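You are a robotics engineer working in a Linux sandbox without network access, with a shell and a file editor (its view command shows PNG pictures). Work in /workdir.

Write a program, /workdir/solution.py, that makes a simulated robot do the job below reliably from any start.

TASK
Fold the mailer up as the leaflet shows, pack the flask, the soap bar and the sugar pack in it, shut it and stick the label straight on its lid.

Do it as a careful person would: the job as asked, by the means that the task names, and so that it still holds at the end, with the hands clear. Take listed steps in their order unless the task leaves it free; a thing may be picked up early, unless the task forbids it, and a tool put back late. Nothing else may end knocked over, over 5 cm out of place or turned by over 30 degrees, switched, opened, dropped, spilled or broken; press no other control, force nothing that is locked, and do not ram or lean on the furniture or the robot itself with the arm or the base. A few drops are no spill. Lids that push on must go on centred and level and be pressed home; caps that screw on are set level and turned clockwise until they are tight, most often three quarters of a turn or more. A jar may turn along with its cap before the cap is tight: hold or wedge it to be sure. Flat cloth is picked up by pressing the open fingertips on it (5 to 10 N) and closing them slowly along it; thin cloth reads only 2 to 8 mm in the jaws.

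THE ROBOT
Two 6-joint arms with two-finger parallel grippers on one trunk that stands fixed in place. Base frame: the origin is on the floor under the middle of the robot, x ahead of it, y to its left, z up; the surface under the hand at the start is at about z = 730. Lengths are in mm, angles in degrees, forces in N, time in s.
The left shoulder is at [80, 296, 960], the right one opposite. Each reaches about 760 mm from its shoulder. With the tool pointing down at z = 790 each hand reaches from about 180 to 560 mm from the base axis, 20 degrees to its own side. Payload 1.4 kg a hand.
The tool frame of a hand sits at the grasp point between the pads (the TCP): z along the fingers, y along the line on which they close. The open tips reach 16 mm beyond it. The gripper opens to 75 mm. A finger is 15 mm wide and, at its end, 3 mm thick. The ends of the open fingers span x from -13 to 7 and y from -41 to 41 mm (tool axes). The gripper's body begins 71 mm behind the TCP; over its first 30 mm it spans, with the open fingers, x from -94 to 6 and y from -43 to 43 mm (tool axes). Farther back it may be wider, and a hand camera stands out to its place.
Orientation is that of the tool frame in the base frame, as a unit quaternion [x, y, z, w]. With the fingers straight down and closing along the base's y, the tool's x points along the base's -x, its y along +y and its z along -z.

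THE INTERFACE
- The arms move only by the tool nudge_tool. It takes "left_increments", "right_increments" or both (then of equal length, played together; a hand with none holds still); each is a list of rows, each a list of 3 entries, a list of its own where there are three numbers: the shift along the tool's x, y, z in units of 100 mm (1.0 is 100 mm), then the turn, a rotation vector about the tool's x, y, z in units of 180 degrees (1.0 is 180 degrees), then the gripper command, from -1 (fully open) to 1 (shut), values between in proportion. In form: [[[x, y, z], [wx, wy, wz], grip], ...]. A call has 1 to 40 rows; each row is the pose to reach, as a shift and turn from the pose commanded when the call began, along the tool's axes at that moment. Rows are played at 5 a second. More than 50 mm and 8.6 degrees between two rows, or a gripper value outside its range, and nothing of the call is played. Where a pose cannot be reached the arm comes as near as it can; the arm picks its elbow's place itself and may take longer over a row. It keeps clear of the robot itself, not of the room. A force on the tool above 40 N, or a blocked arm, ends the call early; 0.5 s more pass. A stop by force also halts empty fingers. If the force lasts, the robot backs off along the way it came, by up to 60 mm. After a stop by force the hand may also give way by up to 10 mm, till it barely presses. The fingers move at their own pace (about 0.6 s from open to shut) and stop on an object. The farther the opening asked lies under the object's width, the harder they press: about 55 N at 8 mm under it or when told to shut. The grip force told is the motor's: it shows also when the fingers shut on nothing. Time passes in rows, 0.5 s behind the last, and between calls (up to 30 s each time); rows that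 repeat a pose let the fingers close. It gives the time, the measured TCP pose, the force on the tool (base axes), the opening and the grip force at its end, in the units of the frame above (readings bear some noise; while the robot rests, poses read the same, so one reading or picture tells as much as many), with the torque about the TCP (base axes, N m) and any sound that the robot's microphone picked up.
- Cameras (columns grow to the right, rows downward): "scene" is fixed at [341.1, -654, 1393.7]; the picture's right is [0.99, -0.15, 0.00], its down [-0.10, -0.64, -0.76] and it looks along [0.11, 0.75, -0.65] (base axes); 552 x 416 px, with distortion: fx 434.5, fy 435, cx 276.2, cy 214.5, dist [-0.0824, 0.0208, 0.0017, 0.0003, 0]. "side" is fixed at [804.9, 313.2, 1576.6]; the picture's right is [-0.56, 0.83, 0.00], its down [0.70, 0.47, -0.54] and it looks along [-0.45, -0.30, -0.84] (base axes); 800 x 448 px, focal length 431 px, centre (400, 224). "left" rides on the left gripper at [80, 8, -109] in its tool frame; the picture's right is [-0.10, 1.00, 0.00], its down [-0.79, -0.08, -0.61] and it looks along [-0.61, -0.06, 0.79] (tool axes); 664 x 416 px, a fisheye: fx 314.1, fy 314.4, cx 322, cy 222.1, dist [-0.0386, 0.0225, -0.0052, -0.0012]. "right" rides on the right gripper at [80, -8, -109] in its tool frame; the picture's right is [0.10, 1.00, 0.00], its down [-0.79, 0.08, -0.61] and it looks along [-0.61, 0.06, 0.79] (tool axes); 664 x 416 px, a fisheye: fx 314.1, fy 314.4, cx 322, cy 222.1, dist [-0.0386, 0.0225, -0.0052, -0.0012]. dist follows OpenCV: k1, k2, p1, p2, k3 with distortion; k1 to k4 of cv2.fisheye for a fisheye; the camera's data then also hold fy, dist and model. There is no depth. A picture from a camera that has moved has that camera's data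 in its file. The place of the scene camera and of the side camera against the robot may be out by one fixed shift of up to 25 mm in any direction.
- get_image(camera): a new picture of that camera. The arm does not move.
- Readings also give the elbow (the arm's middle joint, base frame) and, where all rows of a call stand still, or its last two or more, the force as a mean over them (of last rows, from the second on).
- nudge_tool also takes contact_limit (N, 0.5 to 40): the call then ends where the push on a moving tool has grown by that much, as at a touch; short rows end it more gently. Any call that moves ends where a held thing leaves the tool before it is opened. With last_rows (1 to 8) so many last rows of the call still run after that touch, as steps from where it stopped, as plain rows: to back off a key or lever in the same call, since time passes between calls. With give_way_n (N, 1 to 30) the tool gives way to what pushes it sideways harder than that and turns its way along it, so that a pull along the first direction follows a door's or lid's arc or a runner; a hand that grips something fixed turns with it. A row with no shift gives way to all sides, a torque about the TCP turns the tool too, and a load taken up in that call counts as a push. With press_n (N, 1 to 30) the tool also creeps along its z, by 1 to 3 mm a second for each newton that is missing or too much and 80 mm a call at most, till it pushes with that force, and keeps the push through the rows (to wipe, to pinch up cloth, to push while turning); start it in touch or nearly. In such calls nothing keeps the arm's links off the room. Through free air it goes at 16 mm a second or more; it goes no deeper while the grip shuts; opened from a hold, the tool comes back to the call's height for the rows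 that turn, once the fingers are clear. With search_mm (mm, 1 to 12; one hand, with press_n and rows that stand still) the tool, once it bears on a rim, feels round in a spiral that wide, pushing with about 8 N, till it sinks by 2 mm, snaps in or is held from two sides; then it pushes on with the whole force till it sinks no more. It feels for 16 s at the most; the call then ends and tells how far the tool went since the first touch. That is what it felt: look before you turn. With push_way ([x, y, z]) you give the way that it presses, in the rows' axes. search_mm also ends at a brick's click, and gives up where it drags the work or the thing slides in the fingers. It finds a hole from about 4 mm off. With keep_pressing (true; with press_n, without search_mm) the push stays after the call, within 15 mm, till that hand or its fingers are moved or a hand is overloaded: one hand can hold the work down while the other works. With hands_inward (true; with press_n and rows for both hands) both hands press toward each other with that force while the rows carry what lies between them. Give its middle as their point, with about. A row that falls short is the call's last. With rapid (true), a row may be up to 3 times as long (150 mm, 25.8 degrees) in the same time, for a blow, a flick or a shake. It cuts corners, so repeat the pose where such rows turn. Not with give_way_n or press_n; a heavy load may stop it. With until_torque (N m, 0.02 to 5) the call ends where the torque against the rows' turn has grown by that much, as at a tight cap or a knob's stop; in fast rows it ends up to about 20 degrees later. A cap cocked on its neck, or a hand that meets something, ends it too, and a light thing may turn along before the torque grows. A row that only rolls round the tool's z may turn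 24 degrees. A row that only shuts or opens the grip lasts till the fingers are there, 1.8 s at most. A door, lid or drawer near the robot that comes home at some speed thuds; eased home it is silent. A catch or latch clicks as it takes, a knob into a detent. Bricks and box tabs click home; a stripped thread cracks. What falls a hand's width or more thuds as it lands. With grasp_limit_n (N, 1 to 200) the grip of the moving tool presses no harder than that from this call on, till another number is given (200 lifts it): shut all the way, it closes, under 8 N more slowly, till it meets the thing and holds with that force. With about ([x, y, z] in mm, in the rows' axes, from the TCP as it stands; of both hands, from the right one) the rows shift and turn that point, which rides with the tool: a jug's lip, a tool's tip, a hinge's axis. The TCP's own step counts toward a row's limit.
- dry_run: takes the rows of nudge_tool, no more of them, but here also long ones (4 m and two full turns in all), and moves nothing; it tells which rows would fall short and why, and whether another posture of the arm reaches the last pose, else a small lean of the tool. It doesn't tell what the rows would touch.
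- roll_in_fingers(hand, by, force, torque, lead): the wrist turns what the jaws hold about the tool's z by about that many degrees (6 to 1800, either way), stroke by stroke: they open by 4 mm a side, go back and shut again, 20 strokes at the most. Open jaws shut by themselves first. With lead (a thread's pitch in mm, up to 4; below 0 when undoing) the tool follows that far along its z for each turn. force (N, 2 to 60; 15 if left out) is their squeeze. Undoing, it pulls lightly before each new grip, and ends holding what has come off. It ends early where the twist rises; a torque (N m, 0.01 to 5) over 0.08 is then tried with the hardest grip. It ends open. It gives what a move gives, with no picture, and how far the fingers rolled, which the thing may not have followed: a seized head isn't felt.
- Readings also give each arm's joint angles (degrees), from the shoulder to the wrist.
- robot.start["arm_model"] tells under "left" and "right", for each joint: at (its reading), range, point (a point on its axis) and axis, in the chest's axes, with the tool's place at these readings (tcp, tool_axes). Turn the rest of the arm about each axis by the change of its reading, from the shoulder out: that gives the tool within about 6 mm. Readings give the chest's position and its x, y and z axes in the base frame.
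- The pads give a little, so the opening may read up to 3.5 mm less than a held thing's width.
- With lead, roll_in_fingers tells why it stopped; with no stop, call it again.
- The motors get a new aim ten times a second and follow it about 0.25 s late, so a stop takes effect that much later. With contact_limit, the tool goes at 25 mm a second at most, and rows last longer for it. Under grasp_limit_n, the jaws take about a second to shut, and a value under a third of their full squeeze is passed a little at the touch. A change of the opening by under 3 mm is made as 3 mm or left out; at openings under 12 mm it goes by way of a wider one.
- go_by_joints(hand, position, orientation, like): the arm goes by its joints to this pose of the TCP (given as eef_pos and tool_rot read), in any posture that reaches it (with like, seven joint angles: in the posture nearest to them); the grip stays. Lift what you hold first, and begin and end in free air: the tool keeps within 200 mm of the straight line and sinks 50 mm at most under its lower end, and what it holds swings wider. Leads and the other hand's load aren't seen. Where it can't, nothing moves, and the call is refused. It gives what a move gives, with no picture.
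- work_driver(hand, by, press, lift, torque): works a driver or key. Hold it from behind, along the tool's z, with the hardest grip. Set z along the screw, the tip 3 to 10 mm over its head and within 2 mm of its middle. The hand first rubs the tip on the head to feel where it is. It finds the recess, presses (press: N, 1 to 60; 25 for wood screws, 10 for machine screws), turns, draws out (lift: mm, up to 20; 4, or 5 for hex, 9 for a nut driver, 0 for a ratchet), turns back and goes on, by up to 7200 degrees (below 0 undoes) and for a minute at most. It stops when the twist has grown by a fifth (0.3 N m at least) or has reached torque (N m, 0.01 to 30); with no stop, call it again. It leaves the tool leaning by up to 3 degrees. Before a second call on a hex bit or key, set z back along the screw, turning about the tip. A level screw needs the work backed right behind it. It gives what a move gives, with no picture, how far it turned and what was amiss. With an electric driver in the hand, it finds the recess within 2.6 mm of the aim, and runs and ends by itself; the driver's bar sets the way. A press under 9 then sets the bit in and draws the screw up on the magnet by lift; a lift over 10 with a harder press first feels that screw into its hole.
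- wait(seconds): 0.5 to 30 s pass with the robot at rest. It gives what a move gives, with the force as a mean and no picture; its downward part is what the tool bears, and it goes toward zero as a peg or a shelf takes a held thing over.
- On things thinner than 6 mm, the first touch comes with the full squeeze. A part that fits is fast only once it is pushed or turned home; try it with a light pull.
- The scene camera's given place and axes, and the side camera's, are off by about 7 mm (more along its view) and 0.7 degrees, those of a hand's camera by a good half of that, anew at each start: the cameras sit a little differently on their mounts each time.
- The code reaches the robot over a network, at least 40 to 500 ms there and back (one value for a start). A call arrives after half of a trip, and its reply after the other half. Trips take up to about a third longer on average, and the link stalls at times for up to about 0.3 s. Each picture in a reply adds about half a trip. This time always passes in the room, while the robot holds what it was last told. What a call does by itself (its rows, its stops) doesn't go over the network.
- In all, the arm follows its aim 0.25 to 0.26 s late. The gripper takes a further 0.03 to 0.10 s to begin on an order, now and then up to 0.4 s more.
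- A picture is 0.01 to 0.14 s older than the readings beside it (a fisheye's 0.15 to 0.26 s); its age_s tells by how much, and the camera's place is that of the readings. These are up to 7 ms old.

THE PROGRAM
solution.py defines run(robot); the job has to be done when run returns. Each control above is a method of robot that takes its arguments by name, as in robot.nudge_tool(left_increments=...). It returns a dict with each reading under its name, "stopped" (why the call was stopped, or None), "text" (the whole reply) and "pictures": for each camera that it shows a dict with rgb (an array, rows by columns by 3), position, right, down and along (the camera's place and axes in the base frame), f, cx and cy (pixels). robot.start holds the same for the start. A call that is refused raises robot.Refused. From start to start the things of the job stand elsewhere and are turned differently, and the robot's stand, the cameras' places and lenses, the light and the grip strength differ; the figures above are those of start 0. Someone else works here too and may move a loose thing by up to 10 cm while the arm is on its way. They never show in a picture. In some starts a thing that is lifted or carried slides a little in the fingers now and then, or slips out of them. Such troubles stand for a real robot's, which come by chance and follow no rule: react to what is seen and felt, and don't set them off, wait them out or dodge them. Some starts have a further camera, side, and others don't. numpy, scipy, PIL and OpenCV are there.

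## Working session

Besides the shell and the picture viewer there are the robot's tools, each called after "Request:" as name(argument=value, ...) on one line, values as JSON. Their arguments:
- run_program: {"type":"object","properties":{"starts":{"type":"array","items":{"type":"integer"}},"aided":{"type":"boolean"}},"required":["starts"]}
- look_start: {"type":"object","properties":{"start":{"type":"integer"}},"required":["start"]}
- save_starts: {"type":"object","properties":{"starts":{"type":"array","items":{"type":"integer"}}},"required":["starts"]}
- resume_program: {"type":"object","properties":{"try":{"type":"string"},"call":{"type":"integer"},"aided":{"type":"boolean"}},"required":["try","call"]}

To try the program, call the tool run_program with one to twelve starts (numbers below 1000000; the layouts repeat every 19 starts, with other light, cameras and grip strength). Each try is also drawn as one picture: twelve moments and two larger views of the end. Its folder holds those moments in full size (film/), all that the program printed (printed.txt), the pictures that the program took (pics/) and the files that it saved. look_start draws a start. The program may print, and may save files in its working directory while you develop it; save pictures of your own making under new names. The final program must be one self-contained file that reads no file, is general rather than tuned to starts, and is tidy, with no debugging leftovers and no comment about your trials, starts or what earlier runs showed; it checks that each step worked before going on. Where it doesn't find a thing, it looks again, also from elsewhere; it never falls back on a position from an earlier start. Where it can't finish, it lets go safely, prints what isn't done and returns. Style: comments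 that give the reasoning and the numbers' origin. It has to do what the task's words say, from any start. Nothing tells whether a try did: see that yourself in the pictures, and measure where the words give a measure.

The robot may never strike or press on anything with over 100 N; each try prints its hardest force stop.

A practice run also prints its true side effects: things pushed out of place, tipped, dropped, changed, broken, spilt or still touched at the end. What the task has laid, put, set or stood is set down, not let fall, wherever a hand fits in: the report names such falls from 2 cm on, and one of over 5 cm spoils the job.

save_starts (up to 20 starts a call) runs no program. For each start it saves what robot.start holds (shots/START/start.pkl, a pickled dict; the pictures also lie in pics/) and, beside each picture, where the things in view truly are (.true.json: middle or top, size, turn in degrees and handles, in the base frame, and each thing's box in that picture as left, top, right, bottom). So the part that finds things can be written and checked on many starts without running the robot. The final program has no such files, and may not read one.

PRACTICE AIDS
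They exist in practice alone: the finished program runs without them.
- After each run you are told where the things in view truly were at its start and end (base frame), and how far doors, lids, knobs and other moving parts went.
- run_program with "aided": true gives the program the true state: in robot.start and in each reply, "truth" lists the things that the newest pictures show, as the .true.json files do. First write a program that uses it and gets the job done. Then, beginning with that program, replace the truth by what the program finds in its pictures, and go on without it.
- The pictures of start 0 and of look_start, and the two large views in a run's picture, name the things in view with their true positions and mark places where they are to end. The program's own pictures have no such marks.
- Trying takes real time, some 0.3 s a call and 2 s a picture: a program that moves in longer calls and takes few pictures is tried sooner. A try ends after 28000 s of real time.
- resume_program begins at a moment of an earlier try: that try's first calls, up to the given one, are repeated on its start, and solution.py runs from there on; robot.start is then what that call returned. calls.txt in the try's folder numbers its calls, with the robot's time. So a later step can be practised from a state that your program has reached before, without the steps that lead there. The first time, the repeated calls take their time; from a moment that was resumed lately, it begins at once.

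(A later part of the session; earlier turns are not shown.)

```bash
cd /workdir && wc -l src/*.py exp/common.py tools/*.py && cat src/base.py src/model.py src/shape.py
```

```text
  121 src/arm.py
   96 src/base.py
  270 src/bot.py
   66 src/cam.py
   65 src/dev.py
   29 src/find.py
  365 src/fold.py
  112 src/model.py
   95 src/shape.py
  170 src/track.py
   30 exp/common.py
   26 tools/an1.py
   11 tools/build.py
   61 tools/bundle.py
   41 tools/cal1.py
   35 tools/cal2.py
   32 tools/carve.py
   23 tools/guard.py
   15 tools/guard2.py
   14 tools/lg.py
   54 tools/lib.py
   37 tools/mock.py
   17 tools/pics.py
    2 tools/show.py
   10 tools/tips.py
    8 tools/walls.py
    4 tools/where.py
 1809 total
import re

import cv2
import numpy as np
from scipy.ndimage import gaussian_filter1d
from scipy.optimize import least_squares
from scipy.spatial import cKDTree
from scipy.spatial.distance import cdist
from scipy.spatial.transform import Rotation

HANDS = ('left', 'right')
TABLE = 730.0
TIP = np.array([0, 0, 16.0])           # between the fingers' ends, in the tool frame
DOWN = np.diag([-1.0, 1.0, -1.0])      # tool pointing down, camera towards the robot


class Failure(Exception):
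    """A step could not be done or did not hold."""


# ---------------------------------------------------------------- geometry

def from_rotvec(w):
    return cv2.Rodrigues(np.asarray(w, float))[0]


def rotvec(R):
    return Rotation.from_matrix(R).as_rotvec()


def rot(axis, deg):
    return from_rotvec(np.eye(3)['xyz'.index(axis)] * np.radians(deg))


def pose(p=(0, 0, 0), R=None):
    T = np.eye(4)
    T[:3, 3] = p
    if R is not None:
        T[:3, :3] = R
    return T


def twist(v):
    """A small pose from a shift (mm) and a rotation vector (degrees)."""
    return pose(v[:3], from_rotvec(np.radians(v[3:])))


def untwist(T):
    return np.r_[T[:3, 3], np.degrees(rotvec(T[:3, :3]))]


def turn_about(point, axis, deg):
    R = from_rotvec(np.asarray(axis, float) * np.radians(deg))
    return pose(point - R @ point, R)


def inv(T):
    return pose(-T[:3, :3].T @ T[:3, 3], T[:3, :3].T)


def apply(T, pts):
    return np.asarray(pts, float) @ T[:3, :3].T + T[:3, 3]


def unit(v):
    v = np.asarray(v, float)
    return v / (np.linalg.norm(v, axis=-1, keepdims=True) + 1e-12)


def between(A, B, t):
    R = A[:3, :3] @ from_rotvec(t * rotvec(A[:3, :3].T @ B[:3, :3]))
    return pose(A[:3, 3] + t * (B[:3, 3] - A[:3, 3]), R)


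def gap(A, B):
    """Distance (mm) and angle (degrees) between two poses."""
    cosine = (np.trace(A[:3, :3].T @ B[:3, :3]) - 1) / 2
    return np.linalg.norm(A[:3, 3] - B[:3, 3]), np.degrees(np.arccos(np.clip(cosine, -1, 1)))


def wrap(deg):
    return (deg + 180) % 360 - 180


def cos(deg):
    return np.cos(np.radians(deg))


def sin(deg):
    return np.sin(np.radians(deg))


def upright(bearing, pitch=0.0, lean=0.0):
    """A hand's orientation. Its camera side points to this bearing (0 is x) and is
    lowered by pitch; lean then tips the whole hand about that bearing, to the right as seen along it."""
    return rot('z', bearing) @ rot('x', lean) @ rot('y', pitch) @ np.diag([1.0, -1.0, -1.0])


# ---------------------------------------------------------------- the mailer
# Mailer frame: origin under the middle of the floor panel, X to the right, Y to the back, Z up.
# Outlines are those of the flat blank in mm, measured in rectified close-up pictures.

CARD = 3.0


class Panel:
    """A rigid piece of the blank, hinged to its parent along a crease."""

    def __init__(self, parent, at, out, outline):
        self.parent = parent
        self.out = np.array([*out, 0.0])                 # from the crease into the panel
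        self.at = self.out * at + [0, 0, CARD / 2]       # a point on the crease
        self.axis = np.cross(self.out, [0, 0, 1.0])      # a positive turn raises the panel
        self.outline = np.array(outline, float)
        if cv2.contourArea(self.outline.astype(np.float32), True) < 0:
            self.outline = self.outline[::-1]


def make_panels():
    def across(half):
        return half + [(-x, y) for x, y in half[::-1]]

    def along(half):
        return half + [(x, -y) for x, y in half[::-1]]

    panels = {
        'floor': Panel(None, 0, (0, 1), across([(103.3, -59), (103.3, 59)])),
        'front': Panel('floor', 59, (0, -1), across([(100.7, -59), (100.7, -122), (11, -122), (7.7, -114.3), (1, -111.1)])),
        'back': Panel('floor', 59, (0, 1), across([(100.7, 59), (100.7, 122)])),
        'lid': Panel('back', 122, (0, 1), across([(93.2, 122), (93.2, 237.3)])),
        'tuck': Panel('lid', 237.3, (0, 1), across([(88.3, 237.3), (88.3, 274.8), (85.6, 284.7), (78.4, 292), (68.4, 294.6)])),
    }
    ear = [(100.7, 62.3), (151.3, 62.3), (155.3, 66.2), (155.3, 104.2), (130.4, 118), (100.7, 119.8)]
    wing = [(93.2, 125), (99.2, 125.5), (111.1, 130.4), (129, 147.3), (146.6, 173.1), (146.6, 211.5), (93.2, 230.6)]
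    for side, s in (('left', -1), ('right', 1)):
        for name, parent, at, outline in (
                ('front ear', 'front', 99.9, [(x, -y) for x, y in ear]),
                ('back ear', 'back', 99.9, ear),
                ('wing', 'lid', 92.1, wing),
                ('outer', 'floor', 103.3, along([(103.3, 60.5), (166.3, 60.5)])),
                ('top', side + ' outer', 166.3, along([(166.3, 56.5), (173.1, 56.4)])),
                ('inner', side + ' top', 173.1, along([(173.1, 56.4), (235, 53.4)]))):
            panels[side + ' ' + name] = Panel(parent, at, (s, 0), [(s * x, y) for x, y in outline])
    return panels


PANELS = make_panels()
CREASES = list(PANELS)[1:]
SLOTS = [[(sx * x, sy * y) for x, y in ((95, 18.6), (95, 43.4), (99.5, 43.4), (99.5, 18.6))]
         for sx in (-1, 1) for sy in (-1, 1)]


def panel_poses(M, angles):
    """Where each panel's flat outline has got to, for the mailer's pose and its crease angles."""
    poses = {'floor': M}
    for name in CREASES:
        p = PANELS[name]
        poses[name] = poses[p.parent] @ turn_about(p.at, p.axis, angles.get(name, 0.0))
    return poses


def inside(polygon, pts):
    """Even-odd test of many points against one polygon."""
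    x, y = pts[..., 0], pts[..., 1]
    result = np.zeros(x.shape, bool)
    for (x0, y0), (x1, y1) in zip(polygon, np.roll(polygon, -1, 0)):
        if y0 != y1:
            result ^= ((y0 > y) != (y1 > y)) & (x < x0 + (y - y0) * (x1 - x0) / (y1 - y0))
    return result


def make_edges(step=4.0):
    """Points along all panel borders: panel number, place, outward normal."""
    rows = []
    for k, (name, panel) in enumerate(PANELS.items()):
        loops = [panel.outline]
        if name == 'floor':
            loops += [Panel(None, 0, (0, 1), slot).outline[::-1] for slot in SLOTS]
        for loop in loops:
            for a, b in zip(loop, np.roll(loop, -1, 0)):
                length = np.linalg.norm(b - a)
                d = (b - a) / length
                if length > 4:
                    n = max(int(length / step), 1)
                    rows += [[k, *(a + (b - a) * (i + 0.5) / n), d[1], -d[0]] for i in range(n)]
    rows = np.array(rows)
    return rows[:, 0].astype(int), rows[:, 1:3], rows[:, 3:5]


EDGE_PANEL, EDGE_AT, EDGE_OUT = make_edges()


def first_hit(poses, eye, pts):
    """For rays from the eye through pts: how far off the nearest panel is met, and which (-1: none)."""
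    rays = unit(pts - eye)
    best = np.full(len(pts), np.inf)
    which = np.full(len(pts), -1)
    for k, (name, panel) in enumerate(PANELS.items()):
        T = poses[name]
        e = (eye - T[:3, 3]) @ T[:3, :3]
        d = rays @ T[:3, :3]
        t = ((CARD if e[2] > CARD / 2 else 0) - e[2]) / np.where(np.abs(d[:, 2]) < 1e-9, 1e-9, d[:, 2])
        at = e[:2] + d[:, :2] * t[:, None]
        hit = (t > 0) & (t < best) & inside(panel.outline, at)
        if name == 'floor':
            hit &= ~inside(SLOTS[-1], np.abs(at))
        best[hit], which[hit] = t[hit], k
    return best, which


# ---------------------------------------------------------------- the room that an arm takes

def lattice(corners, step):
    """Points all over the skin of the solid whose eight corners are given, as a 2 x 2 x 2 array."""
    corners = np.reshape(corners, (2, 2, 2, 3)).astype(float)
    counts = [int(np.linalg.norm(np.diff(corners, axis=k), axis=-1).max() / step) + 2 for k in range(3)]
    u, v, w = [np.c_[1 - t, t] for t in (np.linspace(0, 1, n) for n in counts)]
    points = np.einsum('ai,bj,ck,ijkd->abcd', u, v, w, corners)
    skin = np.ones(counts, bool)
    skin[1:-1, 1:-1, 1:-1] = False
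    return points[skin]


def slab(a, b, step):
    """The solid between two rectangles, each given as z, x from, x to, y from, y to."""
    return lattice([[x, y, z] for z, x0, x1, y0, y1 in (a, b) for x in (x0, x1) for y in (y0, y1)], step)


def finger(step):
    """One finger with its pad at y = 0 (tool axes); measured in the hands' pictures of each other."""
    sections = ((16, -6, 6, 0, 2.5), (-2, -20, 6, 0, 5.5), (-36, -55, 7, 0, 19), (-55, -90, 7, 0, 27))
    return np.vstack([slab(a, b, step * k) for a, b, k in zip(sections, sections[1:], (1, 1.6, 2.2))])


def both(points, opening):
    return np.vstack([(points + [0, opening / 2, 0]) * [1, side, 1] for side in (-1, 1)])


FINGER, ROUGH_FINGER = finger(2.5), finger(9)
PALM = slab((-60, -94, 6, -40, 40), (-85, -94, 6, -43, 43), 18)
PLATFORM = 168, 900         # the robot keeps its arms ahead of or above these, for its own stand
GUARD = 35                  # and it keeps them this far apart


def rod(a, b, radius):
    n = int(np.linalg.norm(np.subtract(a, b)) / max(radius * 0.7, 8)) + 2
    return np.linspace([*a, radius], [*b, radius], n)


def balls(arm, q, opening):
    """The arm as balls (x, y, z, radius), fingers first, where its motors read it to be."""
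    tool, p, axes = arm.chain(q)
    eye = arm.lens[:3, 3]
    hand = np.vstack([np.pad(np.vstack([both(ROUGH_FINGER, opening), PALM]), ((0, 0), (0, 1))),
                      rod([-44, 0, -100], [-44, 0, -170], 30), rod([-20, 0, -125], eye + [0, 0, -14], 6),
                      rod(eye + [5, 0, -7], eye + [8, 0, -11], 16)])
    hand[:, :3] = apply(tool, hand[:, :3])
    wrist = apply(tool, [-44, 0, -166])
    along = unit(p[3] - p[2])
    knuckle = p[2] + 55 * along + 50 * np.cross(along, axes[2])       # the forearm is cranked upwards
    return np.vstack([hand, rod(wrist, p[4] + unit(p[4] - wrist) * 8, 42), rod(p[4], p[3], 34),
                      rod(p[3], knuckle, 38), rod(knuckle, p[2], 42)])


def placed(arm, q, opening, T=None):
    """The arm's balls where the motors read them, and where they truly are."""
    read = balls(arm, q, opening)
    T = arm.true_pose(q, 0) if T is None else T
    return read, np.c_[apply(T @ inv(arm.read_pose(q)), read[:, :3]), read[:, 3]]


def distance(a, b):
    """The least gap between two sets of balls."""
    return (cdist(a[:, :3], b[:, :3]) - a[:, 3:] - b[:, 3]).min()


class Block:
    """Something that stands on the table: its pose (middle of its underside) and size."""

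    def __init__(self, T, size):
        self.T, self.size = T, np.array(size, float)

    def distance(self, points):
        beyond = np.abs(apply(inv(self.T), points) - [0, 0, self.size[2] / 2]) - self.size / 2
        return np.linalg.norm(np.maximum(beyond, 0), axis=-1) + np.minimum(beyond.max(-1), 0)


def make_grids(step=9):
    grids = {}
    for k, (name, panel) in enumerate(PANELS.items()):
        low, high = panel.outline.min(0), panel.outline.max(0)
        grid = np.mgrid[low[0] + 2:high[0]:step, low[1] + 2:high[1]:step].reshape(2, -1).T
        grid = np.vstack([grid[inside(panel.outline, grid)], EDGE_AT[EDGE_PANEL == k]])
        grids[name] = np.c_[grid, np.full(len(grid), CARD / 2)]
    return grids


GRIDS = make_grids()


def card_points(M, angles, names=PANELS):
    poses = panel_poses(M, angles)
    return np.vstack([apply(poses[name], GRIDS[name]) for name in names])
```

```bash
cd /workdir && cat src/bot.py
```

```text
# ---------------------------------------------------------------- moving

UP = np.array([0, 0, 1.0])
PRESS = -12.5 * UP      # N; with the card's friction of 0.35 it holds the blank against the creases' 3 N
LEVERS = (8, 8, 7, 5, 4, 2.5)       # about how far the hand moves (mm) for a degree of each joint


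class Stopped(Failure):
    """The robot ended a move early."""


def other(hand):
    return HANDS[hand == 'left']


class Bot:
    """Moves the hands along true poses, making up for the arms' errors, softness and friction."""

    def __init__(self, robot):
        self.robot = robot
        self.arms = {hand: Arm(robot.start, hand) for hand in HANDS}
        self.tracker = Tracker(self.arms)
        self.things = {}            # name: Block
        self.clicks = 0
        self.read(robot.start)

    def read(self, reply):
        self.reply = reply
        self.clicks += str(reply.get('heard')).count('click')
        for arm in self.arms.values():
            arm.take_reading(reply)

    def anchor(self, hand):
        """Rows count from the robot's last command, which is not known at the start or after a stop.
        A move by the joints, to where the hand already is, sets it."""
        arm = self.arms[hand]
        T = arm.read_pose(arm.goal)
        self.robot.go_by_joints(hand=hand, position=T[:3, 3].tolist(), like=np.insert(arm.goal, 2, 0).tolist(),
                                orientation=Rotation.from_matrix(T[:3, :3]).as_quat().tolist())
        arm.told, arm.adrift = arm.goal, False
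        self.read(self.robot.wait(seconds=0.5))

    def picture(self, name, data=None):
        picture = Picture(data or self.robot.get_image(camera=name)['pictures'][name])
        if name in HANDS:
            picture.q, picture.way = self.arms[name].q, self.arms[name].way
        picture.T = self.tracker.camera(name, picture)[0]
        return picture

    def look(self, name, moved=0, changed=None):
        """Take a picture and bring the mailer's state up to date. It may have moved by about so many mm,
        and these creases are now expected at these angles."""
        picture = self.picture(name)
        self.tracker.loosen(moved, changed or {})
        return self.tracker.observe(name, picture)

    def send(self, hand, table, carrying=False, **options):
        """Play rows of commanded joint angles and opening, split where they pass the robot's 50 mm and 8.6 degrees."""
        arm = self.arms[hand]
        table = np.vstack([[*arm.told, arm.opening], table])
        poses = [arm.read_pose(row[:6]) for row in table]
        parts = [int(np.divide(gap(A, B), (45, 7.5)).max()) + 1 for A, B in zip(poses, poses[1:])]
        at = np.concatenate([i + np.arange(1, n + 1) / n for i, n in enumerate(parts)])
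        table = np.array([np.interp(at, np.arange(len(table)), column) for column in table.T]).T
        back, rows = inv(poses[0]), []
        for row in table[:40]:
            step = untwist(back @ arm.read_pose(row[:6]))
            rows.append([(step[:3] / 100).tolist(), (step[3:] / 180).tolist(), 1 - row[6] / 37.5])
        self.read(self.robot.nudge_tool(**{hand + '_increments': rows}, **options))
        stopped = self.reply['stopped'] or ''
        number = re.search(r'row (\d+)', stopped)
        done = int(number[1]) if number else len(rows)
        arm.told, arm.opening = table[done - 1, :6], float(table[done - 1, 6])
        if stopped or 'out of reach' in self.reply['text']:
            idle = self.arms[other(hand)]
            kept = [*idle.told, idle.opening]
            for one in (arm, idle) if stopped else (arm,):
                one.told, one.adrift = one.q, True      # the robot now holds the poses that it has got to
            # Card that slides along the pads also counts as a thing that has left the tool.
            if carrying or 'left the tool' not in stopped:
                arm.goal, arm.push, idle.push = arm.q, np.zeros(6), np.zeros(6)
                raise Stopped(f'the {hand} hand was stopped ({stopped or "out of reach"})')
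            if idle.push.any():
                self.send(idle.hand, [kept])
            done -= 1
        if done < len(table):
            self.send(hand, table[done:], carrying, **options)

    def follow(self, hand, joints, openings, push=None, point=TIP, hold=2, **options):
        """Run through these joint angles, each command ahead by the joint's friction lag. The joints are
        springs, so a push (N, at this point of the tool) is made by commanding them further still."""
        arm = self.arms[hand]
        commands, reached = [], arm.q
        for k, q in enumerate(joints):
            way = np.clip((q - reached) / 0.15, -1, 1)
            reached = np.where(np.abs(way) == 1, q, reached)
            share = min((k + 1) / min(len(joints), 4), 1)
            wanted = np.zeros(6) if push is None else arm.give(q, np.asarray(push, float), point)
            command = q + way * np.where(way > 0, arm.lag[1], arm.lag[0]) + (1 - share) * arm.push + share * wanted
            commands.append(np.clip(command, arm.range[:, 0] + 0.5, arm.range[:, 1] - 0.5))
        arm.goal, arm.push = joints[-1], wanted
        table = np.c_[commands, np.clip(openings, 0, 75)]
        self.send(hand, np.vstack([table] + [table[-1:]] * hold), **options)

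    def here(self, hand):
        return self.arms[hand].true_pose(self.arms[hand].goal, 0)

    def go(self, hand, *path, opening=None, speed=20, **options):
        """Lead the hand through these poses in straight lines; speed is in mm per row (5 rows a second).
        The opening is one value, set at once, or a list with a value for each pose."""
        arm = self.arms[hand]
        path = [self.here(hand), *path]
        opening = arm.opening if opening is None else opening
        stops = [opening] * len(path) if np.isscalar(opening) else [arm.opening, *opening]
        joints, openings = [], []
        for A, B, a, b in zip(path, path[1:], stops, stops[1:]):
            length, angle = gap(A, B)
            count = int(max(length / speed, abs(b - a) / speed, angle / min(5, speed / 2))) + 1
            if len(path) == 2 and (arm.push.any() or options.get('push') is not None):
                count = max(count, 4)
            for t in np.arange(1, count + 1) / count:
                joints.append(arm.solve(between(A, B, t)))
                openings.append(a + t * (b - a))
        worst = min(joints, key=arm.leeway)
        if arm.leeway(worst) < -2:
            raise Failure(f'the {hand} hand cannot reach that far (joints {worst.round()})')
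        self.follow(hand, joints, openings, **options)

    def creep(self, hand, T, back):
        """Come to a pose in two equal legs from `back` away; the first shows how far each joint trails here."""
        arm = self.arms[hand]
        self.go(hand, pose(back) @ T, hold=0)
        before = arm.goal
        self.go(hand, pose(np.divide(back, 2)) @ T, speed=6)
        for j in np.flatnonzero(np.abs(arm.goal - before) > 0.4):
            forward = arm.goal[j] > before[j]
            arm.lag[int(forward), j] = np.clip((arm.told[j] - arm.q[j]) * (1 if forward else -1), 0.2, 2)
        self.go(hand, T, speed=6)

    # ------------------------------------------------------------ keeping clear

    def posture(self, hand, T=None, opening=None, tip=None):
        """An arm's balls, as commanded and as they truly are: now, or with its hand at T and, if a tip
        is given, pressing down with it."""
        arm = self.arms[hand]
        if T is None:
            return balls(arm, arm.told, arm.opening), placed(arm, arm.goal, arm.opening)[1]
        q = arm.solve(T, 0)
        read, true = placed(arm, q, opening, T)
        return read if tip is None else balls(arm, q + arm.give(q, PRESS, tip), opening), true

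    def spare(self, body, beside=None, card=None, touching=False, but=()):
        """The room (mm) that an arm has beyond what it needs: from the robot's stand, the table, the things
        on it, the other arm (beside) and the card (a k-d tree). Touching lets the fingers off the last and the table."""
        read, true = body
        free = true[2 * len(ROUGH_FINGER):] if touching else true
        room = [np.maximum(read[:, 0] - PLATFORM[0], read[:, 2] - PLATFORM[1]) - read[:, 3], free[:, 2] - free[:, 3] - TABLE - 8]
        room += [thing.distance(true[:, :3]) - true[:, 3] - 8 for name, thing in self.things.items() if name not in but]
        if beside is not None:
            room += [distance(read, beside[0]) - GUARD, distance(true, beside[1]) - 15]
        if card is not None:
            room.append(card.query(free[:, :3], distance_upper_bound=120)[0] - free[:, 3] - (4 if touching else 12))
        return min(np.min(r) for r in room)

    def card(self, angles=None, M=None):
        return cKDTree(card_points(self.tracker.M if M is None else M, {**self.tracker.angles, **(angles or {})}))

    def rate(self, hand, keys, beside=None, cards=None):
        """How well a hand fits these poses and openings: 1 with room to spare, below 0 not at all."""
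        arm, worst = self.arms[hand], 1.0
        for key in keys:
            worst = min(worst, (arm.leeway(arm.solve(key[0], 0)) - 1.5) / 10)
        for key, card in zip(keys, cards or [None] * len(keys)):
            if worst > -0.5:
                worst = min(worst, self.spare(self.posture(hand, *key), beside, card, touching=True) / 15)
        return worst

    def choose(self, options, rating, what):
        """The first of the options that is about as good as the best."""
        scores = []
        for option in options:
            scores.append(rating(*option))
            if scores[-1] > 0.8:
                break
        if max(scores) < -0.25:
            raise Failure(f'no hand can get at {what}')
        return options[int(np.argmax(scores))]

    def travel(self, hand, T, opening=None, but=(), speed=30):
        """Go to T through free air, by the joints, round whatever is in the way."""
        arm = self.arms[hand]
        if arm.adrift:
            self.anchor(hand)
        opening = arm.opening if opening is None else opening
        start, end = arm.goal, arm.solve(T)
        if arm.leeway(end) < -2:
            raise Failure(f'the {hand} hand cannot reach that far (joints {end.round()})')
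        beside, card, wide = self.posture(other(hand)), self.card(), max(opening, arm.opening)

        def spare(q):
            return self.spare(placed(arm, q, wide), beside, card, but=but)

        def steps(a, b, size):
            return np.linspace(a, b, int(np.abs((b - a) * LEVERS).max() / size) + 2)[1:]

        def raised(q, by):
            return arm.solve(pose([0, 0, by]) @ arm.true_pose(q, 0))

        def routes():
            yield []
            for by in (40, 90, 150):
                yield from ([raised(start, by)], [raised(end, by)], [raised(start, by), raised(end, by)])
            chance = np.random.default_rng(0)
            for k in range(400):
                ways = [raised(q, chance.uniform(0, 120)) + chance.normal(0, 5 + k / 20, 6) for q in (start, end)]
                yield ways if k % 2 else [sum(ways) / 2]

        def needed(q):
            # Where the hand starts or ends close to something, the way must lead straight off it.
            return min([0] + [room + 0.2 * np.abs((q - at) * LEVERS).max() for at, room in ends]) - 2

        ends = [(q, spare(q)) for q in (start, end)]
        for ways in routes():
            stops = [start, *ways, end]
            if all(arm.leeway(q) > 0 for q in ways) and all(
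                    spare(q) > needed(q) for a, b in zip(stops, stops[1:]) for q in steps(a, b, 15)):
                joints = np.vstack([steps(a, b, speed) for a, b in zip(stops, stops[1:])])
                return self.follow(hand, list(joints), [opening] * len(joints))
        raise Failure(f'the {hand} hand finds no free way')

    def park(self, hand):
        T = pose([310, 380 if hand == 'left' else -380, 970], DOWN)
        if gap(T, self.arms[hand].true_pose())[0] > 30:
            self.travel(hand, T)

    # ------------------------------------------------------------ getting one's bearings

    # Poses of the left hand (the right one's mirror them) from which it looks at the blank: x, y from the blank,
    # height, and bearing, pitch and lean. They work each joint through the range in which it is used later.
    VIEWS = ((330, 60, 210, 180, 0, 0), (450, 220, 150, 90, 25, 0), (330, 130, 140, 180, 10, 40), (340, 60, 130, 100, 25, 30),
             (400, 40, 130, 220, -10, 0), (330, 90, 130, 180, 20, -20), (420, 200, 140, 80, 0, -20))

    def find_mailer(self):
        """Find the blank, and measure each arm's errors on it."""
        for hand in HANDS:
            self.park(hand)
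        score, M = max((find_blank(self.picture(name)) for name in ('scene', *HANDS)), key=lambda found: found[0])
        if score < 0.3:
            raise Failure('the flat mailer is not to be seen')
        self.tracker.put(M)
        self.first_look('scene')
        for hand, s in zip(HANDS, (1, -1)):
            good = 0
            for x, y, z, bearing, pitch, lean in self.VIEWS:
                T = pose([x, s * (y + np.clip(s * self.tracker.M[1, 3], 0, 120)), TABLE + z], upright(s * bearing, pitch, s * lean))
                if self.rate(hand, [(T, 75)]) > 0:
                    self.travel(hand, T, 75)
                    good += bool(self.look(hand) if good > 2 else self.first_look(hand))
            if good < 3:
                raise Failure(f'the {hand} camera does not make out the mailer')
            self.park(hand)

    def first_look(self, name):
        """A look from a camera whose place is so uncertain that the blank has to be searched for."""
        picture = self.picture(name)
        score, M = find_blank(picture)
        off = gap(M, self.tracker.M) if score else (np.inf, 0)
        return self.tracker.observe(name, picture, M if off[0] < 120 and off[1] < 15 else None)
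```

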